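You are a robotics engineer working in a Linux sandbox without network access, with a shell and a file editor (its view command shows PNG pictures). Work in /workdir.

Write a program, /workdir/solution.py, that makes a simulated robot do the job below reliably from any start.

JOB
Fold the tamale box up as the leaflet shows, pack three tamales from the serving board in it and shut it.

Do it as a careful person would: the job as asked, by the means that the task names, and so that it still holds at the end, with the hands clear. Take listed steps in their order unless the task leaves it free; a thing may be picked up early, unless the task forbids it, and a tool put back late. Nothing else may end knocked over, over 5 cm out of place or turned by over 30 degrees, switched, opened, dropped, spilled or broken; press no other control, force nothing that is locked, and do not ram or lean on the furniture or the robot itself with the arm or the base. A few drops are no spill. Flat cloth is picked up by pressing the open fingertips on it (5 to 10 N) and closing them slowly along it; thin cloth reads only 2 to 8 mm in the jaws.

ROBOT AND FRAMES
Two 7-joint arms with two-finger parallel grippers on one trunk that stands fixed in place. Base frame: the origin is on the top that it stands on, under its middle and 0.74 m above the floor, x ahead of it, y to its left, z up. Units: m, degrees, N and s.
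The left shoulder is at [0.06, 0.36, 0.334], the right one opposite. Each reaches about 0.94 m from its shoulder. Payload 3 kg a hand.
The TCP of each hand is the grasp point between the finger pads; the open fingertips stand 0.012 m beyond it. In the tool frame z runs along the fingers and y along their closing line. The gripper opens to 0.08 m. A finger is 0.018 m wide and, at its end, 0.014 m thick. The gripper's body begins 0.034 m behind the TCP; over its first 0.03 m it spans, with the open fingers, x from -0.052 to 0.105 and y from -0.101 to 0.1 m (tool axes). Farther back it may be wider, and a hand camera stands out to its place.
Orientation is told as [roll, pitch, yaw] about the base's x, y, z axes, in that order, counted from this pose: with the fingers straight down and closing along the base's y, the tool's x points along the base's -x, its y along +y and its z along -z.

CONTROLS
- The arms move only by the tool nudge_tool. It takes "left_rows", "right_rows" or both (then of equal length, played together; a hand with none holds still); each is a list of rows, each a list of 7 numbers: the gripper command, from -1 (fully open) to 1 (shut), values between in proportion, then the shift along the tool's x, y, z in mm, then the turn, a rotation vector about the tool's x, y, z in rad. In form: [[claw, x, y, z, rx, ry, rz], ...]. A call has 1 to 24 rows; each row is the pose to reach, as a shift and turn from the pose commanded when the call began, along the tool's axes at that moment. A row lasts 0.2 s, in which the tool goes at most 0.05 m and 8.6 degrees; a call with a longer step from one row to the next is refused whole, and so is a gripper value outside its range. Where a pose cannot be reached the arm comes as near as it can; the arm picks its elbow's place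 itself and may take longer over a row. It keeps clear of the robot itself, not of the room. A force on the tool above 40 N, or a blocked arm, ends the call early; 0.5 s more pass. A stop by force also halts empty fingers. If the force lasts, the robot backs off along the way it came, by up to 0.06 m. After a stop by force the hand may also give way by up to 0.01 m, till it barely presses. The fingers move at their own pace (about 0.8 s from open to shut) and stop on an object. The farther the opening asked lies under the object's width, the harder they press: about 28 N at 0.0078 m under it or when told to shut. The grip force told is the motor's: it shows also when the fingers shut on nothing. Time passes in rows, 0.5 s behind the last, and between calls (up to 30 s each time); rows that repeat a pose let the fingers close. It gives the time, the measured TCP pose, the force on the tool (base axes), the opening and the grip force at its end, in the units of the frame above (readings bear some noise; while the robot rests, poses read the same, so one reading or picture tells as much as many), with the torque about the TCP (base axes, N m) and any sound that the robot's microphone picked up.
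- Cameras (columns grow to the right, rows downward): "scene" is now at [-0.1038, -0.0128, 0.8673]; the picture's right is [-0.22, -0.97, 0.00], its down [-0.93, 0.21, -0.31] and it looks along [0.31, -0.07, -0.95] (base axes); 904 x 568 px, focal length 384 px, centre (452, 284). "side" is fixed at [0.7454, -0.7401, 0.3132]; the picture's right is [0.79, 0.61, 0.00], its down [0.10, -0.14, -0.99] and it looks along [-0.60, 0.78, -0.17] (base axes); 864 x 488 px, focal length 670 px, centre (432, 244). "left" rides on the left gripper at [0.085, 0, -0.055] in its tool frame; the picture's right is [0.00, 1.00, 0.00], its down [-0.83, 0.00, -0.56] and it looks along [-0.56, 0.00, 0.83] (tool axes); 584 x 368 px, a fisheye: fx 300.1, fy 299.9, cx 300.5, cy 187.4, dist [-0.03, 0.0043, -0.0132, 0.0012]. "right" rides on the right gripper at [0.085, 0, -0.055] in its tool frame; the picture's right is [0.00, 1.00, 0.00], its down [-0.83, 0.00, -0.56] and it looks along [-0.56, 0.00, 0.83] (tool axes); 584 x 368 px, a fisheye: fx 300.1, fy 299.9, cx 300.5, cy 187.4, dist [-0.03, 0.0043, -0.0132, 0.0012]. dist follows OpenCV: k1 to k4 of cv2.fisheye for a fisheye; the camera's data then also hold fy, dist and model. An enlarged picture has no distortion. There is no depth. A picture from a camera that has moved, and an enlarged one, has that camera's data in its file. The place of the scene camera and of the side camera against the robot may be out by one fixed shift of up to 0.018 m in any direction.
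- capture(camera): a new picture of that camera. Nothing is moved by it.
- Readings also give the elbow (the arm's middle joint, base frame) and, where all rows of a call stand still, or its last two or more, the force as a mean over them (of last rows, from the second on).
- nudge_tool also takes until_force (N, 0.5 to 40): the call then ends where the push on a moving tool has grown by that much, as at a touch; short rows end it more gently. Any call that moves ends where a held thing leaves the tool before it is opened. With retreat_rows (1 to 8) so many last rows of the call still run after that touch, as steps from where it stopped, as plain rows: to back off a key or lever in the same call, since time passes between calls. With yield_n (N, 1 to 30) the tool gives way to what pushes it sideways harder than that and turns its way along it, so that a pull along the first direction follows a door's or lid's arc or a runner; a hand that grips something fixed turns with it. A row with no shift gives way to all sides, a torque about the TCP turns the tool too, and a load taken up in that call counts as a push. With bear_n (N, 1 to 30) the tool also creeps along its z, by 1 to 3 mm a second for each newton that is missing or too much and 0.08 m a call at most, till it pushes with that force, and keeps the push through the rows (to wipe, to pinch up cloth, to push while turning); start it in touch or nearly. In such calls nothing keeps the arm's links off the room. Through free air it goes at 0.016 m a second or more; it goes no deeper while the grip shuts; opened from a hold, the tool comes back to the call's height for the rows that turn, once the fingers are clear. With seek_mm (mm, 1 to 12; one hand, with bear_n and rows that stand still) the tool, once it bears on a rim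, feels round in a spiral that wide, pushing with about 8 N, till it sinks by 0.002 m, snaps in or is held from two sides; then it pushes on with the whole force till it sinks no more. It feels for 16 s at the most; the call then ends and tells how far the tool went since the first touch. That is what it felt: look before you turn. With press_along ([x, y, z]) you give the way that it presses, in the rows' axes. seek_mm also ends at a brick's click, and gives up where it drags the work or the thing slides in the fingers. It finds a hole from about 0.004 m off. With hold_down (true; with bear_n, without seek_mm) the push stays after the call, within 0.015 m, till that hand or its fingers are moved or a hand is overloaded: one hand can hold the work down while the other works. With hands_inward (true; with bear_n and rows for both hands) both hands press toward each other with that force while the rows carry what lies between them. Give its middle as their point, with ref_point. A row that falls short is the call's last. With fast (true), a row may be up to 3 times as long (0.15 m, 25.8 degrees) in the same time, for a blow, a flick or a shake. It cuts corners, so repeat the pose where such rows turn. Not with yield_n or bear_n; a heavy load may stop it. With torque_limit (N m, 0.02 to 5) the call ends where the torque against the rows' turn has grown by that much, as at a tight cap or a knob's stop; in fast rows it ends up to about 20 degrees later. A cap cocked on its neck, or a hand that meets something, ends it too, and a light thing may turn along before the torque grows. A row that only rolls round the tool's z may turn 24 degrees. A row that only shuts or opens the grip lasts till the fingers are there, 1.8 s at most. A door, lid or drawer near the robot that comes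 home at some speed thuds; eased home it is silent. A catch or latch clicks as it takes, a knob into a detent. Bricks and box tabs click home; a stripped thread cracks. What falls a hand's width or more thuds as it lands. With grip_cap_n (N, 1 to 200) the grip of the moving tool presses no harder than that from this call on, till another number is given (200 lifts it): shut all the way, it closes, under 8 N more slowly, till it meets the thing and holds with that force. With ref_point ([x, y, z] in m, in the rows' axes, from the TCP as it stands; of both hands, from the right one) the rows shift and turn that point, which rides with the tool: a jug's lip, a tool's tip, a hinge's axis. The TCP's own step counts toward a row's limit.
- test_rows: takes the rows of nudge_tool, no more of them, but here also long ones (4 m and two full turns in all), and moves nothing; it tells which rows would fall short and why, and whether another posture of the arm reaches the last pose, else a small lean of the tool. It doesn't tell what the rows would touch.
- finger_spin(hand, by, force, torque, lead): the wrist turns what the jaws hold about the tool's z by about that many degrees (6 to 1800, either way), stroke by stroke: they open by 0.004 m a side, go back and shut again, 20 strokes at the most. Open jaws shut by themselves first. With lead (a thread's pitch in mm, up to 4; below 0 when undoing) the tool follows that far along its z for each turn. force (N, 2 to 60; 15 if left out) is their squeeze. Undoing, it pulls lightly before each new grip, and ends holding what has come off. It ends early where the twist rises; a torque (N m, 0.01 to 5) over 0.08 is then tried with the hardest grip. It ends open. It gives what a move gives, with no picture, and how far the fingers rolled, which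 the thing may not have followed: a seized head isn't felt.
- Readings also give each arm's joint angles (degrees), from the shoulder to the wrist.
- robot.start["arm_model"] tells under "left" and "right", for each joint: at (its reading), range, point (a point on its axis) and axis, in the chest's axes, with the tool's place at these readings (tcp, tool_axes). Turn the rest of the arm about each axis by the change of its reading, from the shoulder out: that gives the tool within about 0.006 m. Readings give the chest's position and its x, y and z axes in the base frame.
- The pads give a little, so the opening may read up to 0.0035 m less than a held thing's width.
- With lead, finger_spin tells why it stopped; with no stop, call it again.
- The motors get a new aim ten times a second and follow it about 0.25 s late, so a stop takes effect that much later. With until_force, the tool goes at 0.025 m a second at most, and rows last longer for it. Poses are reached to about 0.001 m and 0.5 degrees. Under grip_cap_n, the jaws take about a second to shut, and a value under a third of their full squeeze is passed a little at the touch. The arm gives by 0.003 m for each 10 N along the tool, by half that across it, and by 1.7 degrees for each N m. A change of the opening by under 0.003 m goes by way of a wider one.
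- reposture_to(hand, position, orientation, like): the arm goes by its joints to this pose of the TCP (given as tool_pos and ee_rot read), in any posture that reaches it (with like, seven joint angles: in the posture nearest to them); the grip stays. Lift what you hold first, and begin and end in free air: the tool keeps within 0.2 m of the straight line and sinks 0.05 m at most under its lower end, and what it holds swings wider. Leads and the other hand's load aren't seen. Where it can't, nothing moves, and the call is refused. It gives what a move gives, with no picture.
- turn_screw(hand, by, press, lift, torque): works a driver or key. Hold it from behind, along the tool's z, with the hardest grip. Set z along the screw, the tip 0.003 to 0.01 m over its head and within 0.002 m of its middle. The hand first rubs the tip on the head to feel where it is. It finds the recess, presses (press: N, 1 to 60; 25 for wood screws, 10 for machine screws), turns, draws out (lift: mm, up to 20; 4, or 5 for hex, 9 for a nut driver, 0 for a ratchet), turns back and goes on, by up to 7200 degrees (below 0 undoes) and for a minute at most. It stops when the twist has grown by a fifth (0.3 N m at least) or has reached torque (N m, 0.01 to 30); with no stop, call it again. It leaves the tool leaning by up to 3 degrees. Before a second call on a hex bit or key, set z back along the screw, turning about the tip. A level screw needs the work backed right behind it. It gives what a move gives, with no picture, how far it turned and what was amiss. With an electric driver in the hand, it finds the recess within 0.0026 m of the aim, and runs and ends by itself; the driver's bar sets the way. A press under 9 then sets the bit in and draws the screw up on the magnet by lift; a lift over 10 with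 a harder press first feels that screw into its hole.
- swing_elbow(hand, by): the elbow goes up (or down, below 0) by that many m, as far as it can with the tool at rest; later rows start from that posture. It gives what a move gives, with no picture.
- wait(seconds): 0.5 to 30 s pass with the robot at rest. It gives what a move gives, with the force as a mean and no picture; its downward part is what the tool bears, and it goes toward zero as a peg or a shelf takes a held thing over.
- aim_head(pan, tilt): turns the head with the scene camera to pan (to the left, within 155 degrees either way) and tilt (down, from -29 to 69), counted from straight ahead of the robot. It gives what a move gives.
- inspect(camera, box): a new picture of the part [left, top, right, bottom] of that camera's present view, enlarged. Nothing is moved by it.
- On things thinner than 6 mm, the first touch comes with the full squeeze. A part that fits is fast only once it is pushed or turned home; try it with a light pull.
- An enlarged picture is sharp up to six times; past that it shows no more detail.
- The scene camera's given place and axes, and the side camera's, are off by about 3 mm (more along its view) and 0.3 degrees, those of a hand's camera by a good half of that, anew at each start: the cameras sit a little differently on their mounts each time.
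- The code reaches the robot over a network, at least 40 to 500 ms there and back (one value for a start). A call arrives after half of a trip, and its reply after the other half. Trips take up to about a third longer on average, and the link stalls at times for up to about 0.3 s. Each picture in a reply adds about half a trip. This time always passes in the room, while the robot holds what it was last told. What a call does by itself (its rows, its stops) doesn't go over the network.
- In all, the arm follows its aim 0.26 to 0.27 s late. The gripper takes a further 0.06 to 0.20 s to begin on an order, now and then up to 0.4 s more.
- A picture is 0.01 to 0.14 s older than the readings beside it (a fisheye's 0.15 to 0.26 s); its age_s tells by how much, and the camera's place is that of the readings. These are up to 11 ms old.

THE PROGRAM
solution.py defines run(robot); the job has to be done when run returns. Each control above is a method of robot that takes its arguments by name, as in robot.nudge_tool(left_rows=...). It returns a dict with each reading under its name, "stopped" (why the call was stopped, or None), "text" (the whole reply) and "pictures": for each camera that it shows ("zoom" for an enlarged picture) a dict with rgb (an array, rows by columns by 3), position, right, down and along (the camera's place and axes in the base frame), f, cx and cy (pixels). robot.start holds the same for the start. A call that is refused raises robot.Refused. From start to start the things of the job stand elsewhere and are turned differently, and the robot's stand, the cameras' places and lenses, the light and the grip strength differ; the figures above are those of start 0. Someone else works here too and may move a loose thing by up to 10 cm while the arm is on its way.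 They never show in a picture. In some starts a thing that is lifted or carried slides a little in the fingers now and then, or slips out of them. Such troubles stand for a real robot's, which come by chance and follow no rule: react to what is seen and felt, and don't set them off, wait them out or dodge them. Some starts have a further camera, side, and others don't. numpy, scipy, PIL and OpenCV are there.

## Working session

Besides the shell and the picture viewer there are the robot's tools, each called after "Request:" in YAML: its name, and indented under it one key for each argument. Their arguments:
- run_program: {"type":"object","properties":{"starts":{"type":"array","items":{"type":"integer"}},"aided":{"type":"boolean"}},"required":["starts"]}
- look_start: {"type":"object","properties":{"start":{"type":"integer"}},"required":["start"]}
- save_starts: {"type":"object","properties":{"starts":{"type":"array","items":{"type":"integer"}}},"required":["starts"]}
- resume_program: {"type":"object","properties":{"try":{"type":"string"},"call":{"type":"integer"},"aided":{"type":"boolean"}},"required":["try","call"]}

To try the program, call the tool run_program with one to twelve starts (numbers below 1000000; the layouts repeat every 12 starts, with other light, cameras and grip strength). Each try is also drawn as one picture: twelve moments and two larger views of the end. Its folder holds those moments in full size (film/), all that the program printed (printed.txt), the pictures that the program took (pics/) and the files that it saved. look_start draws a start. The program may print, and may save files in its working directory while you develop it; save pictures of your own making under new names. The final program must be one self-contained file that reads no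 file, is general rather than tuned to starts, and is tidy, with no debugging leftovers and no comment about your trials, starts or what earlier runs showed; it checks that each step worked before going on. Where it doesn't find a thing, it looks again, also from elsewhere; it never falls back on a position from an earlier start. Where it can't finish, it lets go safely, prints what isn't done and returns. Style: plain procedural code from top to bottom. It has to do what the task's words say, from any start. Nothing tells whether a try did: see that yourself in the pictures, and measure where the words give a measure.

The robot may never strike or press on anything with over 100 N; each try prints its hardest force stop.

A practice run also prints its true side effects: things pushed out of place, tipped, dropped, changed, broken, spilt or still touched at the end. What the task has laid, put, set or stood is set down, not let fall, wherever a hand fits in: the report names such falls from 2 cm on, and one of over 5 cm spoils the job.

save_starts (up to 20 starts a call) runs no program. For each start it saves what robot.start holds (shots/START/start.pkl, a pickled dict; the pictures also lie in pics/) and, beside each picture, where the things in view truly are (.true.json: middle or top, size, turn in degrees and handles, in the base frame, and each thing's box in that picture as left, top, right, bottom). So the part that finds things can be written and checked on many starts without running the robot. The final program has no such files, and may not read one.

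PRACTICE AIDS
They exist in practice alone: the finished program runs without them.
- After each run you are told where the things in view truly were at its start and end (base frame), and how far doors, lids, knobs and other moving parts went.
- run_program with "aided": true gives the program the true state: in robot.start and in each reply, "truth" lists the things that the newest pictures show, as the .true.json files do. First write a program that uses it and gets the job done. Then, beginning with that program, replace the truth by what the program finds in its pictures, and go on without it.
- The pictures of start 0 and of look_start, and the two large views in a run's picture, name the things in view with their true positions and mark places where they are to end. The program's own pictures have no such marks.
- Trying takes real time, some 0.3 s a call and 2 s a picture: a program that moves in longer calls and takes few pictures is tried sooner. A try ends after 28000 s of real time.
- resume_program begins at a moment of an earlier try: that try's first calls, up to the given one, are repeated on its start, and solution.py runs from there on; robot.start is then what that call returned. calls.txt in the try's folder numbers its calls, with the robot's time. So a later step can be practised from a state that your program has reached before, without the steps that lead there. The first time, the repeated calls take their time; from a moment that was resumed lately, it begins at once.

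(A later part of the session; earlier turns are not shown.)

```bash
cd /workdir; ls; ls runs | tail -30; ls runs/082_start12; cat runs/082_start12/log.txt | cut -c1-210 | tail -130
```

```text
dev
p
pics
runs
shots
solution.py
start0
v
067_start7
068_start7
069_start7
070_start7
071_start7
072_start7
073_start7
074_start7
075_start7
076_start7
077_start7
078_start7
079_start7
080_start7
081_start0
081_start19
081_start2
081_start4
082_start12
082_start13
082_start14
082_start15
082_start16
082_start17
082_start18
082_start20
082_start21
082_start22
082_start23
082_start31
calls.txt
film
film.png
log.txt
looks.pkl
pics
printed.txt
solution.py
0.0028
lift t=318 F=[-14.9 -112.2 76.1] e=[0.1 -0.3 0.7] f=[2.5 1.0 -4.5] q4,5=150,-35  | back=2 front=42 inner=3 Nfe=68 Ns=72 Ffe=86 Fs=90 top=42 box=[225.0 132.0 16.0] tilt=3
lift t=321 F=[-15.2 -75.9 91.3] e=[-0.2 -0.4 0.8] f=[2.0 -2.8 -3.1] q4,5=145,-33  | back=2 front=82 inner=-7 Nfe=86 Ns=71 Ffe=89 Fs=90 top=14 box=[225.0 133.0 15.0] tilt=2
round t=326 F=[-14.7 -173.5 50.7] e=[0.3 0.5 0.7] f=[-0.5 -0.1 0.0] q4,5=156,-42  | front=36 Nfe=63 Ns=72 Ffe=85 Fs=89 top=36 box=[226.0 133.0 16.0]
r-100,52 t=330 F=[-14.8 -115.0 52.2] e=[0.2 -1.1 1.6] f=[-2.2 -5.5 8.3] q4,5=151,-44  | front=54 inner=2 Nfe=73 Ns=69 Ffe=87 Fs=90 top=53 box=[226.0 133.0 16.0]
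r-74,62 t=333 F=[-29.1 -94.3 58.6] e=[0.7 -0.7 0.7] f=[2.4 -2.0 1.9] q4,5=152,-52  | front=79 inner=2 Nfe=85 Ns=68 Ffe=89 Fs=89 top=45 box=[222.0 136.0 14.0]
r-54,68 t=335 F=[-43.4 -81.8 61.7] e=[0.7 -0.8 0.9] f=[1.9 -2.8 2.0] q4,5=151,-68  | front=90 inner=2 Nfe=103 Ns=70 Ffe=90 Fs=89 top=44 box=[222.0 136.0 14.0]
r-36,66 t=337 F=[-44.5 -66.8 58.3] e=[-0.5 -1.8 0.0] f=[-0.2 -6.7 3.6] q4,5=151,-56  | front=91 inner=6 Nfe=110 Ns=78 Ffe=90 Fs=89 top=63 box=[221.0 139.0 12.0]
r-24,58 t=339 F=[-44.5 -58.5 51.1] e=[-0.6 -0.7 2.1] f=[0.5 -3.6 5.6] q4,5=150,-56  | front=90 inner=8 Nfe=103 Ns=89 Ffe=90 Fs=89 top=85 box=[221.0 139.0 12.0]
r-22,44 t=340 F=[-44.1 -55.6 39.2] e=[-0.0 1.1 2.5] f=[0.5 -0.1 6.8] q4,5=150,-44  | front=90 inner=21 Nfe=90 Ns=90 Ffe=90 Fs=90 top=97 box=[222.0 138.0 13.0]
r-26,32 t=342 F=[-44.9 -57.6 29.3] e=[-0.5 1.1 1.9] f=[0.8 1.7 3.9] q4,5=148,-43  | front=90 inner=33 Nbe=-11 Nfe=90 Ns=90 Ffe=90 Fs=90 top=98 box=[227.0 133.0 16.0]
r-32,22 t=344 F=[-45.6 -62.2 20.5] e=[-0.8 -0.8 0.6] f=[-0.1 0.8 2.8] q4,5=147,-42  | front=90 inner=60 Nbe=-11 Nfe=90 Ns=90 Ffe=90 Fs=90 top=97 box=[227.0 134.0 16.0]
r-42,21.5 t=346 F=[-44.8 -66.0 21.5] e=[0.2 0.5 -0.0] f=[1.2 2.3 0.4] q4,5=146,-39  | front=89 inner=63 Nbe=-11 Nfe=90 Ns=90 Ffe=90 Fs=90 top=96 box=[227.0 131.0 17.0]
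 t=349 F=[-45.2 -70.7 23.9] e=[0.0 0.0 0.0] f=[-0.1 0.3 0.2] q4,5=147,-39 in row 6 (right hand): the held thing left the tool; the commanded pose is now the | front=90 inner=101 Nfe=90 Ns=89 Ffe=90 Fs=89 top=78
shut t=350 F=[-45.4 -70.5 23.7] e=[-0.2 0.2 -0.2] f=[0.5 0.7 0.6] q4,5=147,-39  | front=90 inner=101 Nfe=90 Ns=89 Ffe=90 Fs=89 top=79 box=[226.0 133.0 16.0]
OPENING 9.4
light t=352 F=[-45.4 -70.5 23.7] e=[-0.2 0.2 -0.2] f=[0.1 0.5 0.4] q4,5=147,-39  | front=90 inner=101 Nfe=90 Ns=89 Ffe=90 Fs=89 top=79 box=[226.0 133.0 16.0]
OPENING 0.0091 22.4
down t=354 F=[-45.3 -70.5 23.2] e=[0.0 0.0 0.0] f=[-0.1 0.3 2.7] q4,5=147,-40 touch | front=90 inner=100 Nfe=90 Ns=89 Ffe=90 Fs=89 top=81 box=[226.0 133.0 16.0]
CLICKS 2
open t=356 F=[-44.6 -67.0 21.8] e=[0.4 -1.0 -0.2] f=[-0.7 0.5 0.1] q4,5=146,-39  | front=90 inner=99 Nbe=-11 Nfe=90 Ns=89 Ffe=90 Fs=89 top=80 box=[226.0 133.0 16.0]
aside t=364 F=[3.7 -377.8 189.9] e=[-0.3 -0.0 -0.1] f=[0.3 -0.8 -0.2] q4,5=161,-30  | box=[226.0 133.0 16.0]
carry t=369 L=[87.0 47.9 23.0] e=[0.5 -0.1 -0.5] f=[0.1 -0.2 -0.7] q4,5=149,-67  | box=[191.0 -19.0 5.0] tilt=1
release t=372 L=[97.0 48.5 86.2] e=[0.5 0.5 -0.3] f=[0.9 1.2 0.9] q4,5=154,-46  | box=[191.0 -19.0 5.0]
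aside t=375 L=[163.1 196.2 269.7] e=[0.4 -0.3 -0.3] f=[0.3 -0.4 0.3] q4,5=151,-19  | box=[191.0 -19.0 5.0]
LOCATE box=[191.0 -19.0 5.0]
pinch t=387 F=[86.2 -45.1 25.5] e=[-0.3 -0.1 0.0] f=[-0.1 -0.1 0.2] q4,5=151,-86  | Nbe=-11 box=[190.0 -19.0 5.0]
carry t=390 F=[86.1 -45.4 25.1] e=[-0.4 -0.4 -0.4] f=[-0.3 0.1 -0.4] q4,5=154,-76  | back=-2 Nbe=-11 box=[191.0 -19.0 5.0] tilt=1
carry t=394 F=[86.5 -45.5 25.4] e=[0.0 -0.5 -0.1] f=[2.5 -2.1 -0.3] q4,5=150,-72  | Nbe=-11 box=[283.0 -143.0 32.0] tilt=2
ear60 t=403 L=[23.2 92.1 25.0] e=[-0.5 0.1 0.6] f=[-0.4 0.4 1.3] q4,5=142,-86  | back=-2 Nbe=-11 Fbe=77 box=[284.0 -143.0 32.0] tilt=2
earmax t=407 L=[47.6 36.2 30.4] e=[0.1 -0.0 0.0] f=[-1.0 0.5 0.2] q4,5=134,-83  | Nbe=-11 Fbe=172 box=[284.0 -144.0 32.0] tilt=2
earoff t=410 L=[26.1 96.9 87.4] e=[-0.5 0.6 -0.6] f=[0.3 0.4 0.5] q4,5=146,-73  | Nbe=-11 Fbe=90 box=[284.0 -144.0 32.0] tilt=2
carry t=413 F=[86.5 -45.1 25.6] e=[0.0 -0.1 0.1] f=[-0.1 -0.1 -0.7] q4,5=147,-72  | Nbe=-11 Fbe=90 box=[295.0 -118.0 28.0] tilt=2
ear60 t=422 L=[-23.7 91.9 35.3] e=[-0.0 -0.1 -0.3] f=[-0.4 1.2 0.1] q4,5=146,-82  | Nbe=76 Fbe=90 box=[295.0 -119.0 28.0] tilt=2
earmax t=426 L=[-46.6 35.8 41.0] e=[0.8 -0.4 -0.6] f=[2.0 0.0 -0.2] q4,5=136,-79  | Nbe=172 Fbe=90 box=[295.0 -119.0 28.0] tilt=1
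earoff t=430 L=[-26.7 96.6 99.0] e=[-0.1 0.3 -0.2] f=[-0.1 1.1 0.0] q4,5=150,-68  | Nbe=91 Fbe=90 box=[295.0 -118.0 28.0] tilt=1
aside t=433 L=[179.9 252.8 225.2] e=[0.0 -0.4 0.2] f=[0.1 -0.7 -0.1] q4,5=151,-19  | Nbe=91 Fbe=90 box=[295.0 -118.0 28.0] tilt=1
carry t=438 F=[86.7 -45.4 25.1] e=[0.2 -0.4 -0.4] f=[-0.3 -0.3 -0.4] q4,5=159,-78  | Nbe=91 Fbe=90 box=[176.0 -23.0 -3.0] tilt=2
carry t=440 F=[86.7 -45.1 25.4] e=[0.2 -0.1 -0.1] f=[-0.0 -0.5 1.2] q4,5=155,-90  | Nbe=91 Fbe=90 box=[175.0 -23.0 -3.0]
release t=444 F=[96.3 -45.4 86.6] e=[-0.2 -0.4 0.1] f=[0.0 -0.3 -1.4] q4,5=159,-72  | Nbe=91 Fbe=90 box=[175.0 -22.0 -3.0]
LOCATE Nbe=91 Fbe=90 box=[175.0 -22.0 -3.0]
land t=465 F=[-144.8 205.8 0.6] e=[0.2 -0.2 1.0] f=[0.3 -0.6 2.3] q4,5=117,-60  | Nbe=91 Fbe=90 box=[175.0 -23.0 -3.0]
bear t=467 L=[60.1 207.4 6.2] e=[0.1 -0.6 7.3] f=[-4.5 5.6 30.1] q4,5=159,-55  | Nbe=91 Fbe=90 box=[175.0 -23.0 -3.0]
bear t=469 L=[60.1 207.4 6.3] e=[0.1 -0.6 5.0] f=[-3.6 3.9 22.6] q4,5=159,-55  | Nbe=91 Fbe=90 box=[175.0 -23.0 -3.0]
push t=472 F=[-140.1 205.6 0.8] e=[-2.5 -0.4 -0.1] f=[-4.0 0.6 -0.2] q4,5=118,-59  | Nbe=91 Fbe=90 box=[176.0 -23.0 -3.0]
push t=474 F=[-139.6 205.5 0.8] e=[-3.3 -0.5 -0.1] f=[-5.8 0.1 -0.6] q4,5=118,-59  | Nbe=91 Fbe=90 box=[176.0 -23.0 -3.0]
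arc t=478 F=[-114.2 205.8 37.3] e=[-1.6 -0.2 -0.9] f=[-2.6 -1.2 -2.1] q4,5=117,-62  | Nbe=91 Nwg=62 Fbe=90 Fwg=2 box=[177.0 -23.0 -3.0] tilt=1
drop t=482 F=[-143.3 206.1 6.6] e=[-0.3 0.1 0.4] f=[0.2 -0.3 -0.2] q4,5=118,-59  | Nbe=91 Nwg=28 Fbe=90 Fwg=2 box=[177.0 -23.0 -3.0]
up t=486 F=[-82.8 206.0 31.2] e=[-1.1 -0.0 0.1] f=[-3.7 0.0 -1.2] q4,5=115,-67  | Nbe=91 Nwg=106 Fbe=90 Fwg=2 box=[177.0 -23.0 -3.0] tilt=1
over t=491 F=[-43.7 206.5 15.4] e=[-1.3 0.5 1.6] f=[-4.3 0.0 2.5] q4,5=115,-69  | Nbe=91 Nwg=166 Fbe=90 Fwg=2 box=[177.0 -23.0 -3.0]
flat t=493 F=[-43.1 206.5 12.2] e=[-0.8 0.5 2.4] f=[-2.3 -0.7 5.4] q4,5=114,-70  | Nbe=91 Nwg=172 Fbe=90 Fwg=2 box=[177.0 -23.0 -3.0]
back t=498 F=[-117.9 207.2 71.9] e=[-0.1 1.2 -0.3] f=[0.1 -0.5 0.2] q4,5=119,-56  | Nbe=91 Nwg=94 Fbe=90 Fwg=2 box=[177.0 -23.0 -3.0]
aside t=502 L=[148.9 220.1 270.4] e=[0.1 0.1 0.4] f=[0.4 1.3 0.7] q4,5=151,-19  | Nbe=91 Nwg=94 Fbe=90 box=[176.0 -22.0 -3.0]
LOCATE Nbe=91 Nwg=94 Fbe=90 box=[176.0 -22.0 -3.0]
land t=517 L=[139.1 202.3 2.0] e=[-0.7 0.3 1.1] f=[-0.3 0.7 3.1] q4,5=155,-69  | Nbe=91 Nwg=94 Fbe=90 box=[176.0 -23.0 -3.0]
bear t=519 F=[-50.2 199.9 5.3] e=[-0.2 -0.1 6.2] f=[1.4 -2.8 15.6] q4,5=125,-94  | Nbe=91 Nwg=94 Fbe=90 box=[176.0 -23.0 -3.0]
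bear t=521 F=[-50.2 200.0 5.1] e=[-0.2 0.0 8.5] f=[2.3 -4.8 23.8] q4,5=125,-94  | Nbe=91 Nwg=94 Fbe=90 box=[176.0 -23.0 -3.0]
push t=525 L=[133.9 202.5 3.0] e=[3.7 0.5 0.8] f=[7.8 1.6 -0.7] q4,5=156,-70  | Nbe=91 Nwg=94 Fbe=90 Fwg=2 box=[175.0 -22.0 -3.0]
push t=526 L=[132.3 202.7 3.0] e=[4.9 0.7 0.7] f=[11.8 1.3 -0.3] q4,5=156,-68  | Nbe=91 Nwg=94 Fbe=90 Fwg=3 box=[173.0 -22.0 -3.0]
push t=528 L=[132.0 202.7 2.9] e=[5.7 0.7 0.5] f=[12.1 1.0 0.1] q4,5=156,-66  | Nbe=91 Nwg=94 Fbe=90 Fwg=2 box=[173.0 -22.0 -3.0]
push t=529 L=[131.0 202.5 3.4] e=[5.5 0.5 1.0] f=[13.5 1.3 0.3] q4,5=156,-65  | Nbe=91 Nwg=94 Fbe=90 Fwg=3 box=[172.0 -22.0 -3.0]
arc t=534 L=[107.8 202.2 39.6] e=[3.0 0.2 2.3] f=[6.6 1.0 6.6] q4,5=159,-37  | Nbe=91 Nwg=94 Fbe=90 Fwg=64 box=[171.0 -22.0 -3.0]
drop t=537 L=[138.1 201.7 7.3] e=[0.3 -0.3 -0.2] f=[0.8 0.1 -0.3] q4,5=157,-67  | Nbe=91 Nwg=94 Fbe=90 Fwg=30 box=[171.0 -22.0 -3.0]
up t=542 L=[77.9 201.8 28.9] e=[1.5 -0.2 0.7] f=[4.0 -0.1 -1.9] q4,5=157,-34  | Nbe=91 Nwg=94 Fbe=90 Fwg=111 box=[171.0 -22.0 -3.0]
over t=546 L=[52.3 201.9 12.6] e=[2.3 -0.1 1.9] f=[5.1 0.4 3.2] q4,5=159,-38  | Nbe=91 Nwg=94 Fbe=90 Fwg=166 box=[171.0 -22.0 -3.0]
flat t=548 L=[51.5 201.8 10.2] e=[1.6 -0.2 3.5] f=[2.6 3.5 11.6] q4,5=159,-38  | Nbe=91 Nwg=94 Fbe=90 Fwg=172 box=[171.0 -22.0 -3.0]
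back t=552 L=[112.4 201.9 71.8] e=[0.1 -0.1 0.2] f=[0.2 0.2 -0.1] q4,5=162,-32  | Nbe=91 Nwg=94 Fbe=90 Fwg=95 box=[171.0 -22.0 -3.0]
aside t=557 L=[151.2 219.8 269.9] e=[0.1 -0.2 -0.1] f=[0.9 -0.1 -0.5] q4,5=151,-19  | Nbe=91 Nwg=94 Fbe=90 Fwg=95 box=[174.0 -23.0 -3.0]
LOCATE Nbe=91 Fbe=90 Fwg=95 box=[174.0 -23.0 -3.0]
pinch t=570 F=[86.2 -45.1 25.2] e=[-0.3 -0.1 -0.3] f=[-0.2 0.1 0.2] q4,5=156,-98  | Nbe=91 Fbe=90 box=[174.0 -23.0 -3.0]
carry t=573 F=[86.6 -45.4 25.4] e=[0.1 -0.4 -0.1] f=[-0.1 -0.1 -0.1] q4,5=160,-85  | back=-2 Nbe=91 Fbe=90 box=[174.0 -24.0 -3.0] tilt=1
carry t=578 F=[87.0 -44.8 24.8] e=[0.5 0.2 -0.7] f=[-0.2 -0.1 -1.0] q4,5=152,-71  | back=-2 Nbe=90 Fbe=90 Fwg=94 box=[291.0 -140.0 20.0] tilt=1
carry t=582 F=[86.2 -45.4 25.9] e=[-0.3 -0.4 0.4] f=[0.0 -0.1 -0.7] q4,5=152,-63  | back=-2 Nbe=90 Fbe=90 Fwg=94 box=[340.0 -301.0 20.0] tilt=1
carry t=586 F=[86.5 -44.5 25.3] e=[0.0 0.5 -0.2] f=[-0.0 -0.0 -0.7] q4,5=140,-38  | back=-2 Nbe=90 Fbe=90 Fwg=94 box=[340.0 -310.0 19.0] tilt=42
flapgrip t=595 L=[-45.4 285.4 -6.1] e=[-0.4 0.5 -0.2] f=[0.0 0.0 0.0] q4,5=149,-112  | Nwg=94 Fbe=90 Fwg=94 box=[340.0 -310.0 19.0] tilt=42
flap60 t=600 L=[-46.9 276.3 19.1] e=[-1.9 1.3 0.3] f=[-1.2 3.1 1.8] q4,5=145,-64 F=[86.7 -45.5 25.5] e=[0.2 -0.5 0.0] f=[1.3 -2.8 -2.7] q4,5=149,-51  | Nwg=94 lid=5 lidflap=48 Fbe=90 Fwg=94 box=[341.0 -296.0 20
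   STOP flap120 in row 6 (left hand): the held thing left the tool; the commanded pose is now the measured o 13
   STOP flap120 in row 4 (left hand): the held thing left the tool; the commanded pose is now the measured o 12
flap120 t=606 L=[-45.0 255.4 17.8] e=[0.0 0.4 -1.1] f=[-0.8 2.8 -0.0] q4,5=124,-48 F=[86.2 -45.0 25.1] e=[-0.3 0.0 -0.4] f=[0.9 -2.8 -0.5] q4,5=153,-63  | Nwg=94 lid=4 lidflap=114 Fbe=90 Fwg=94 box=[341.0 -286.
flapback t=611 L=[-44.5 275.3 18.6] e=[0.5 0.3 -0.2] f=[0.0 0.4 -0.2] q4,5=154,-136  | Nwg=94 lidflap=61 Fbe=90 Fwg=94 box=[340.0 -286.0 20.0] tilt=6
round t=620 L=[-54.7 299.8 9.8] e=[0.3 0.2 -0.0] f=[-0.2 -0.2 0.3] q4,5=147,-90 F=[85.9 -44.3 25.2] e=[-0.6 0.7 -0.3] f=[0.0 -0.0 -0.6] q4,5=141,-38  | Nwg=94 lidflap=59 Fbe=90 Fwg=94 box=[340.0 -309.0 19.0] ti
under t=622 L=[-54.6 245.3 11.7] e=[0.4 -0.4 -0.2] f=[-0.1 -0.2 -0.3] q4,5=140,-97  | Nwg=94 lidflap=60 Fbe=90 Fwg=94 box=[340.0 -309.0 19.0] tilt=41
back90 t=626 L=[-59.7 36.7 193.3] e=[0.1 0.4 -0.5] f=[-0.0 0.6 0.2] q4,5=120,-88 F=[86.2 -44.8 25.6] e=[-0.3 0.2 0.1] f=[0.3 -0.3 -0.8] q4,5=150,-63  | back=86 Nwg=94 lid=10 lidflap=59 Fbe=90 Fwg=94 box=[350.0 
let t=630 L=[-58.4 192.2 127.6] e=[0.0 0.3 -0.5] f=[-0.4 0.1 -0.2] q4,5=148,-132  | back=37 Nwg=94 lidflap=59 Fbe=90 Fwg=94 box=[350.0 -271.0 20.0] tilt=2
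off t=633 L=[68.6 305.3 189.5] e=[0.1 0.3 -0.5] f=[0.3 -1.0 0.8] q4,5=150,-43  | back=33 Nbe=90 lidflap=59 Fbe=90 Fwg=94 box=[350.0 -271.0 20.0] tilt=2
aside t=636 L=[143.2 437.0 200.0] e=[-0.1 -0.4 0.0] f=[-0.3 0.0 -0.1] q4,5=151,-17  | back=33 Nbe=90 Fbe=90 Fwg=94 box=[350.0 -271.0 20.0] tilt=2
carry t=642 F=[85.7 -44.3 26.8] e=[-0.8 0.7 1.3] f=[-0.0 -0.2 -0.3] q4,5=156,-73  | back=33 Nbe=90 lidflap=59 Fbe=90 Fwg=94 box=[244.0 -43.0 -2.0] tilt=2
carry t=645 F=[85.8 -45.3 26.7] e=[-0.7 -0.3 1.2] f=[0.2 0.3 0.4] q4,5=151,-88  | back=33 Nbe=90 lidflap=59 Fbe=90 box=[244.0 -44.0 -2.0] tilt=1
release t=648 F=[95.6 -44.3 87.4] e=[-0.9 0.7 0.9] f=[-0.1 -0.7 -0.2] q4,5=155,-69  | back=32 Nbe=90 lidflap=59 Fbe=90 Fwg=94 box=[245.0 -43.0 -2.0]
LOCATE back=32 Nbe=90 Nwg=94 lidflap=59 Fbe=90 Fwg=94 box=[245.0 -43.0 -2.0]
take t=667 L=[-4.1 -152.3 18.4] e=[-0.4 -0.1 0.4] f=[0.2 0.1 0.4] q4,5=122,-26  | back=32 Nbe=90 Fbe=90 box=[245.0 -43.0 -2.0]
0.0335
lifted t=670 L=[-4.0 -151.9 130.0] e=[-0.3 0.3 -0.0] f=[0.0 -0.1 -0.5] q4,5=125,-16  | back=32 Nbe=90 Nwg=94 Fbe=90 box=[245.0 -43.0 -2.0]
0.0335
laid t=675 L=[37.3 2.8 10.2] e=[0.3 -0.2 0.7] f=[-0.0 -0.1 0.3] q4,5=145,-20  | back=32 Nbe=90 Fbe=90 Fwg=94 box=[245.0 -44.0 -2.0]
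up t=679 L=[36.5 3.9 129.9] e=[-0.5 0.9 -0.1] f=[0.7 0.4 0.2] q4,5=149,3  | back=32 Nbe=90 Fbe=90 Fwg=94 box=[245.0 -44.0 -2.0]
take t=688 L=[-85.8 -154.6 18.2] e=[-0.2 0.5 0.2] f=[0.1 0.0 0.1] q4,5=125,-32  | back=32 Nbe=90 Fbe=90 box=[245.0 -44.0 -2.0]
0.0335
lifted t=691 L=[-86.0 -154.6 130.4] e=[-0.4 0.5 0.4] f=[-0.1 0.1 -0.4] q4,5=129,-19  | back=32 Nbe=90 Fbe=90 box=[245.0 -44.0 -2.0]
0.0335
laid t=696 L=[-37.1 2.8 9.6] e=[-0.1 -0.2 0.1] f=[0.0 0.1 0.7] q4,5=150,-28  | back=32 Nbe=90 Fbe=90 box=[245.0 -44.0 -2.0]
up t=700 L=[-36.5 3.2 129.9] e=[0.5 0.2 -0.1] f=[0.3 0.2 0.0] q4,5=155,11  | back=32 Nbe=90 Nwg=94 Fbe=90 box=[245.0 -44.0 -2.0]
spread t=708 L=[-0.4 3.2 8.6] e=[-0.4 0.2 -0.4] f=[0.1 0.0 -0.0] q4,5=143,-39  | back=32 Nbe=90 Fbe=90 box=[245.0 -44.0 -2.0]
take t=718 L=[-167.2 -158.5 17.3] e=[0.4 -0.6 -0.7] f=[0.0 0.1 0.2] q4,5=126,-36  | back=32 Nbe=90 box=[245.0 -44.0 -2.0]
0.0335
lifted t=721 L=[-167.4 -158.2 129.6] e=[0.2 -0.3 -0.4] f=[-0.0 0.1 -0.3] q4,5=131,-21  | back=32 Nbe=90 Fbe=90 box=[245.0 -44.0 -2.0]
0.0335
laid t=728 L=[-0.5 3.6 10.0] e=[-0.5 0.6 0.5] f=[0.2 0.0 0.2] q4,5=148,-25  | back=32 Nbe=90 Fbe=90 box=[245.0 -44.0 -2.0]
up t=731 L=[-1.2 2.8 129.8] e=[-1.2 -0.2 -0.2] f=[0.0 -0.9 0.7] q4,5=153,6  | back=32 Nbe=90 Fbe=90 box=[245.0 -44.0 -2.0]
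[('[52.9 2.8 13.0]', -2.0), ('[-0.1 4.0 13.0]', -2.0), ('[-54.1 2.1 13.0]', -1.0)]
aside t=736 L=[81.7 236.0 270.4] e=[-0.1 0.0 0.4] f=[-0.1 0.6 0.8] q4,5=151,-19  | back=32 Nbe=90 Nwg=94 lidflap=59 Fbe=90 Fwg=94 box=[245.0 -44.0 -2.0]
LOCATE back=32 Nbe=90 Nwg=94 lidflap=59 Fbe=90 Fwg=94 box=[245.0 -44.0 -2.0]
block t=747 F=[89.5 -82.8 12.5] e=[-0.8 1.0 0.3] f=[-0.1 0.1 0.3] q4,5=154,-56  | back=32 lidflap=59 Fbe=90 box=[245.0 -44.0 -2.0]
behind t=751 L=[14.9 253.2 88.0] e=[-0.1 0.4 0.0] f=[1.1 -0.5 -0.1] q4,5=170,-21  | Nwg=94 lidflap=59 Fbe=90 Fwg=94 box=[245.0 -44.0 -2.0]
back90 t=758 L=[14.2 63.2 175.4] e=[-0.8 -0.2 -0.1] f=[0.3 0.1 -1.2] q4,5=163,-10  | back=90 Nwg=94 lid=10 lidflap=59 Fwg=94 box=[244.0 -44.0 -1.0]
lid48 t=763 L=[15.0 8.0 120.8] e=[0.0 0.3 0.2] f=[0.5 1.1 0.5] q4,5=155,37  | back=90 Nwg=94 lid=48 lidflap=59 Fbe=90 Fwg=94 box=[246.0 -44.0 -2.0]
unblock t=766 F=[89.9 -124.5 87.8] e=[-0.5 0.3 0.4] f=[-0.1 -0.4 -0.4] q4,5=165,-44  | back=90 Nwg=94 lid=48 lidflap=59 Fbe=90 Fwg=94 box=[246.0 -44.0 -2.0]
lid62 t=768 L=[14.9 8.1 91.9] e=[-0.1 0.5 -0.3] f=[0.9 0.3 0.8] q4,5=155,34  | back=90 Nwg=94 lid=62 lidflap=59 Fbe=90 Fwg=94 box=[246.0 -44.0 -2.0]
astride t=772 L=[15.2 47.7 65.5] e=[0.2 0.8 0.1] f=[-0.2 1.4 0.9] q4,5=163,24  | back=90 Nbe=90 Nwg=94 lid=56 lidflap=59 Fbe=90 Fwg=94 box=[248.0 -54.0 -5.0]
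ready t=774 F=[90.4 -92.3 97.8] e=[0.1 -1.8 -0.1] f=[1.8 -4.2 -2.1] q4,5=163,-41  | back=90 Nbe=90 Nwg=94 lid=52 lidflap=71 Fbe=90 Fwg=94 box=[248.0 -55.0 -5.0]
tuck75 t=777 L=[15.3 48.5 68.1] e=[0.3 1.6 2.7] f=[-1.2 6.5 8.2] q4,5=163,23 F=[90.5 -78.2 84.4] e=[0.1 -0.5 -1.2] f=[1.9 -3.4 -2.9] q4,5=161,-42  | back=90 Nbe=90 Nwg=94 lid=52 lidflap=97 Fbe=90 Fwg=94 box=[24
tuck90 t=778 L=[15.0 48.6 68.7] e=[0.0 1.7 3.3] f=[-1.6 6.5 9.4] q4,5=163,23 F=[90.5 -71.0 82.7] e=[0.2 -1.2 -0.6] f=[1.7 -3.4 -3.7] q4,5=160,-42  | back=90 Nbe=90 Nwg=94 lid=51 lidflap=108 Fbe=90 Fwg=94 box=[2
tuck106 t=780 L=[15.1 48.3 68.5] e=[0.1 1.4 3.1] f=[-1.2 5.9 9.0] q4,5=163,23 F=[90.2 -62.9 81.4] e=[-0.2 -0.7 -1.0] f=[0.0 -2.8 -3.8] q4,5=160,-41  | back=90 Nbe=90 Nwg=94 lid=51 lidflap=120 Fbe=90 Fwg=94 box=
lid67 t=782 L=[15.2 46.0 63.9] e=[0.2 0.3 0.9] f=[0.1 1.7 3.0] q4,5=161,28 F=[90.1 -65.6 72.4] e=[-0.2 -0.2 0.3] f=[-0.3 -1.9 -0.2] q4,5=159,-42  | back=89 Nbe=90 lid=62 lidflap=124 Fbe=90 Fwg=94 box=[247.0 -56
lid72 t=784 L=[15.3 44.3 61.6] e=[0.3 -0.4 1.1] f=[0.0 1.6 2.5] q4,5=160,31 F=[90.3 -68.3 60.6] e=[-0.0 -0.4 -0.0] f=[-0.2 -2.0 -0.0] q4,5=159,-44  | back=86 Nbe=89 lid=73 lidflap=120 Fbe=89 Fwg=94 box=[248.0 -
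lid76 t=786 L=[15.0 44.2 59.2] e=[-0.0 0.2 0.8] f=[-0.7 1.6 2.2] q4,5=158,34 F=[90.4 -69.4 51.3] e=[0.1 -0.2 0.0] f=[0.0 -1.4 0.8] q4,5=158,-45  | back=86 Nbe=89 lid=77 lidflap=117 Fbe=89 Fwg=94 box=[248.0 -55.
away t=789 F=[90.7 -113.0 112.2] e=[0.4 -1.0 -0.1] f=[0.1 0.2 -0.1] q4,5=164,-40  | back=86 Nbe=89 Nwg=94 lid=77 lidflap=93 Fbe=89 Fwg=94 box=[248.0 -59.0 -4.0]
lid91 t=792 L=[15.1 42.3 51.5] e=[0.1 -0.6 1.1] f=[-0.2 -0.0 2.4] q4,5=154,24  | back=88 Nbe=90 Nwg=94 lid=92 lidflap=88 Fbe=90 Fwg=94 box=[248.0 -57.0 -3.0]
aside t=800 L=[81.9 236.8 270.2] e=[0.1 -0.2 0.2] f=[0.6 -0.1 1.4] q4,5=151,-19  | back=88 lid=92 lidflap=88 Fbe=89 Fwg=94 MOVED serving board [-1.0 -4.0 0.0] box=[248.0 -58.0 -4.0]
LOCATE back=88 lid=92 lidflap=88 Fbe=89 Fwg=94 box=[248.0 -58.0 -4.0]
```

View /workdir/runs/082_start12/film.png

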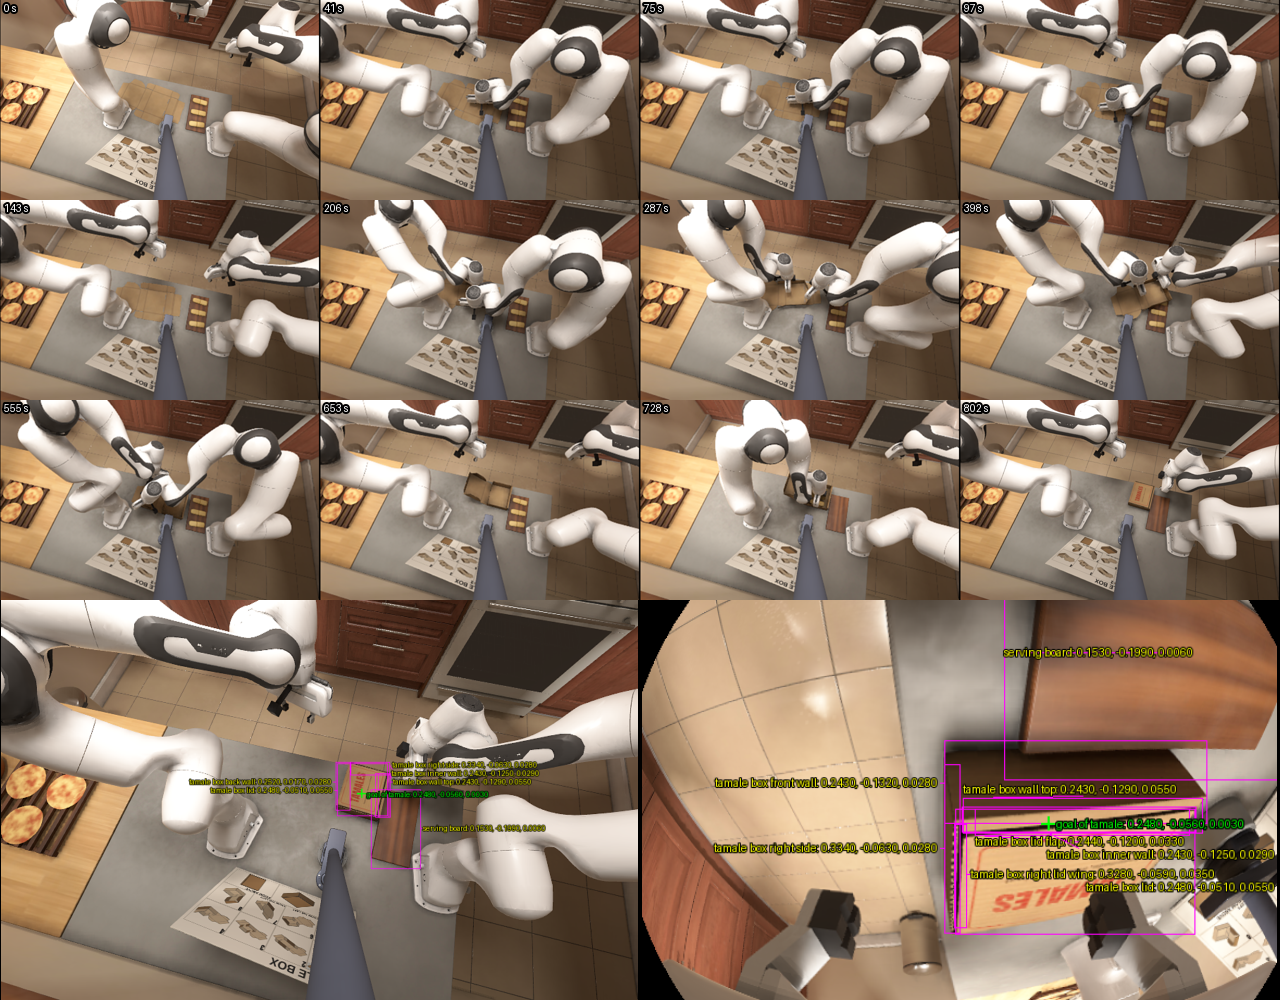

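```bash
cd /workdir; ls pics | head -30; grep -l -i leaflet -r runs/00[1-5]*/printed.txt | head; ls runs/00[1-3]*/pics | head -60; cat runs/082_start12/log.txt | cut -c1-190 | head -52
```

```text
runs/002_start8/printed.txt
runs/003_start8/printed.txt
runs/002_start8/pics:
000_left.json
000_left.png
000_right.json
000_right.png
000_scene.json
000_scene.png
000_side.json
000_side.png
001_zoom.json
001_zoom.png
002_zoom.json
002_zoom.png
003_zoom.json
003_zoom.png
004_zoom.json
004_zoom.png
005_zoom.json
005_zoom.png
006_zoom.json
006_zoom.png
007_zoom.json
007_zoom.png
008_zoom.json
008_zoom.png
009_zoom.json
009_zoom.png

runs/003_start8/pics:
000_left.json
000_left.png
000_right.json
000_right.png
000_scene.json
000_scene.png
000_side.json
000_side.png
010_left.json
010_left.png
011_right.json
011_right.png
012_scene.json
012_scene.png
013_side.json
013_side.png
pre t=24 L=[139.2 -78.8 130.4] e=[-0.2 0.6 0.4] f=[-1.1 -0.2 -0.1] q4,5=152,0  | box=[153.0 98.0 -8.0]
aside t=30 L=[167.3 116.5 270.3] e=[-0.1 0.1 0.3] f=[-0.1 0.3 0.6] q4,5=151,-19  | box=[153.0 98.0 -8.0]
pre t=32 F=[20.0 -25.2 100.2] e=[-0.7 0.2 0.2] f=[0.6 -0.8 -0.6] q4,5=147,-20  | box=[153.0 98.0 -8.0]
LOCATE box=[153.0 98.0 -8.0]
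press t=40 F=[20.5 -24.6 3.4] e=[-0.2 0.8 3.4] f=[-0.3 -0.2 8.8] q4,5=139,-59  | box=[153.0 98.0 -8.0]
slide t=43 F=[38.7 3.6 3.4] e=[0.1 0.1 3.4] f=[-1.3 -3.6 10.2] q4,5=134,-60  | box=[164.0 114.0 -3.0]
LOCATE box=[164.0 114.0 -3.0]
press t=52 F=[7.8 -43.5 3.3] e=[-0.5 0.2 3.3] f=[0.2 -3.7 12.6] q4,5=139,-60  | box=[164.0 114.0 -3.0]
slide t=55 F=[18.4 -38.2 3.2] e=[-1.4 0.9 3.2] f=[-2.8 -1.2 12.4] q4,5=138,-61  | box=[168.0 116.0 0.0]
LOCATE box=[168.0 115.0 0.0]
press t=64 F=[2.0 -44.9 3.2] e=[0.0 0.1 3.2] f=[-0.6 -1.9 9.6] q4,5=140,-59  | box=[168.0 116.0 0.0]
slide t=66 F=[7.1 -43.0 3.2] e=[-0.1 0.8 3.2] f=[-0.9 -1.2 9.4] q4,5=139,-61  | box=[169.0 116.0 2.0]
LOCATE box=[169.0 116.0 2.0]
press t=75 F=[-0.3 -46.1 3.0] e=[0.3 -0.1 3.0] f=[-0.4 -1.7 9.6] q4,5=140,-59  | box=[169.0 116.0 2.0]
slide t=77 F=[1.4 -45.6 3.3] e=[-0.6 0.9 3.3] f=[-1.4 -0.1 9.2] q4,5=139,-60  | box=[169.0 116.0 3.0]
LOCATE box=[169.0 116.0 3.0]
press t=86 F=[-1.4 -46.1 3.3] e=[-0.0 -0.1 3.3] f=[-0.3 -2.3 9.3] q4,5=140,-59  | box=[169.0 116.0 3.0]
slide t=88 F=[-0.7 -45.7 3.3] e=[-1.0 0.9 3.3] f=[-1.4 -0.0 9.0] q4,5=139,-60  | box=[168.0 116.0 4.0]
LOCATE box=[168.0 116.0 4.0]
land t=107 L=[152.7 5.0 0.2] e=[0.2 -0.0 1.0] f=[0.0 0.8 4.1] q4,5=153,-81  | box=[168.0 116.0 4.0]
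bear t=109 F=[-55.2 -4.2 3.2] e=[-0.2 0.8 7.6] f=[-0.1 -3.4 20.4] q4,5=135,-59  | box=[168.0 116.0 4.0]
push t=113 L=[146.9 5.6 1.2] e=[4.1 0.6 0.6] f=[9.7 1.1 -0.5] q4,5=153,-82  | box=[167.0 116.0 4.0]
push t=114 L=[145.9 5.6 0.9] e=[5.1 0.6 0.3] f=[12.9 1.8 0.1] q4,5=153,-83  | box=[166.0 116.0 4.0]
arc t=119 L=[118.3 5.1 45.1] e=[4.3 0.1 2.6] f=[8.5 2.2 9.8] q4,5=158,-47  | Fs=61 box=[164.0 116.0 4.0]
drop t=122 L=[150.7 5.4 5.9] e=[0.2 0.4 -0.1] f=[0.8 -0.3 -1.3] q4,5=154,-79  | Fs=28 box=[165.0 117.0 4.0]
up t=127 L=[97.3 4.9 31.7] e=[1.5 -0.1 0.3] f=[4.5 -0.6 0.8] q4,5=155,-42  | Fs=84 box=[165.0 117.0 4.0]
back t=130 L=[137.0 4.5 77.3] e=[0.0 -0.5 0.1] f=[0.5 -0.1 0.2] q4,5=162,-49  | Fs=42 box=[165.0 117.0 4.0]
aside t=132 L=[172.7 62.0 270.4] e=[-0.1 -0.2 0.4] f=[-0.4 -0.2 -0.8] q4,5=152,-20  | Fs=42 box=[165.0 117.0 4.0]
aside t=140 F=[143.4 -356.5 190.3] e=[-0.1 0.3 0.3] f=[-0.3 0.7 0.7] q4,5=161,-29  | Fs=42 box=[167.0 116.0 5.0]
LOCATE Fs=42 box=[167.0 116.0 5.0]
pinch t=151 L=[83.8 -45.9 22.6] e=[-2.7 -0.9 5.1] f=[-6.0 2.7 25.2] q4,5=156,-72  | Fs=71 box=[154.0 114.0 4.0]
lean t=153 L=[79.0 -44.6 17.2] e=[-0.5 0.4 1.3] f=[-1.7 1.3 5.5] q4,5=157,-103  | Fs=114 box=[166.0 115.0 5.0]
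carry t=157 L=[78.8 -44.9 16.9] e=[-0.7 0.1 1.0] f=[-1.0 -0.2 4.4] q4,5=154,-105  | Fs=114 box=[226.0 133.0 11.0]
release t=160 L=[59.6 -45.0 78.0] e=[0.4 -0.0 0.1] f=[0.2 -0.0 -0.3] q4,5=161,-84  | Fs=64 box=[211.0 133.0 9.0]
aside t=164 L=[116.8 34.0 269.9] e=[0.3 0.6 -0.1] f=[0.5 0.0 -0.4] q4,5=151,-19  | Fs=64 box=[211.0 133.0 9.0]
LOCATE Fs=64 box=[211.0 133.0 9.0]
come t=173 F=[-153.7 -14.7 29.6] e=[-0.7 0.3 -0.4] f=[-0.1 0.0 0.7] q4,5=140,-35  | Fs=64 box=[211.0 133.0 9.0]
land t=185 F=[-153.4 -15.2 2.5] e=[-0.2 -0.2 1.4] f=[-0.2 -1.3 3.4] q4,5=138,-38  | Fs=63 box=[211.0 133.0 9.0]
bear t=187 L=[58.0 -10.3 3.0] e=[0.0 -0.3 6.7] f=[1.3 4.2 20.7] q4,5=158,-96  | Fs=63 box=[211.0 133.0 9.0]
push t=191 F=[-148.2 -15.5 2.7] e=[-4.6 -0.5 0.4] f=[-10.6 -0.8 2.0] q4,5=138,-37  | Fs=63 box=[211.0 132.0 9.0]
push t=192 F=[-147.6 -15.5 2.7] e=[-5.6 -0.5 0.4] f=[-13.1 -0.5 2.6] q4,5=138,-37  | Fs=63 box=[212.0 132.0 9.0]
arc t=197 F=[-117.3 -14.1 43.3] e=[-2.5 0.9 1.9] f=[-7.2 -0.8 7.6] q4,5=140,-41  | Ns=65 Fs=63 box=[213.0 132.0 9.0]
drop t=200 F=[-151.8 -15.3 7.3] e=[-0.6 -0.3 -0.2] f=[0.2 -0.2 0.9] q4,5=139,-36  | Ns=30 Fs=63 box=[213.0 132.0 9.0]
up t=206 F=[-81.2 -14.5 29.8] e=[-1.2 0.5 0.8] f=[-4.1 0.2 1.1] q4,5=138,-50  | Ns=117 Fs=63 box=[213.0 132.0 9.0]
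over t=210 F=[-57.8 -14.9 24.0] e=[-3.2 0.1 3.5] f=[-10.8 -5.7 11.9] q4,5=136,-50  | Nbe=-36 Nfe=-36 Ns=149 Fs=63 box=[213.0 132.0 9.0]
back t=214 F=[-122.0 -15.3 77.5] e=[-0.1 -0.3 -0.2] f=[0.1 -0.2 -0.1] q4,5=142,-25  | Nbe=-16 Nfe=-16 Ns=80 Fs=63 box=[213.0 132.0 9.0]
aside t=220 F=[65.4 -378.1 190.0] e=[-0.1 -0.2 -0.0] f=[-0.2 0.4 0.4] q4,5=161,-30  | Nbe=-16 Nfe=-16 Ns=80 Fs=63 box=[212.0 132.0 9.0]
LOCATE Nbe=-16 Nfe=-16 Ns=80 Fs=63 box=[211.0 132.0 9.0]
pinch t=241 L=[82.7 47.5 23.1] e=[0.0 -0.5 -0.1] f=[0.3 -0.1 0.3] q4,5=163,-107  | Nbe=-16 Ns=79 Fs=98 box=[210.0 132.0 9.0]
carry t=244 L=[85.6 48.0 23.9] e=[-0.9 -0.0 0.4] f=[0.0 -0.2 -0.1] q4,5=159,-74  | Nbe=-16 Ns=79 Fs=90 box=[199.0 89.0 -3.0]
ear60 t=254 F=[23.8 -93.7 23.4] e=[-0.1 -0.4 -0.3] f=[0.8 -1.2 -0.3] q4,5=151,-111  | Nfe=-16 Ns=79 Ffe=65 Fs=89 box=[196.0 96.0 -8.0]
earmax t=257 F=[21.2 -56.4 29.3] e=[-0.1 0.2 -0.4] f=[0.1 -0.9 0.2] q4,5=147,-106  | Nfe=-16 Ns=79 Ffe=130 Fs=89 box=[198.0 90.0 -4.0]
```

```bash
cd /workdir; python3 -c "
import cv2,glob,numpy as np
fs=sorted(glob.glob('runs/002_start8/pics/00[1-9]_zoom.png'))
ims=[cv2.resize(cv2.imread(f),(520,330),interpolation=cv2.INTER_AREA) for f in fs]
cv2.imwrite('/tmp/m.png',np.vstack([np.hstack(ims[i:i+3]) for i in (0,3,6)]))
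"
```

```text
(no output)
```

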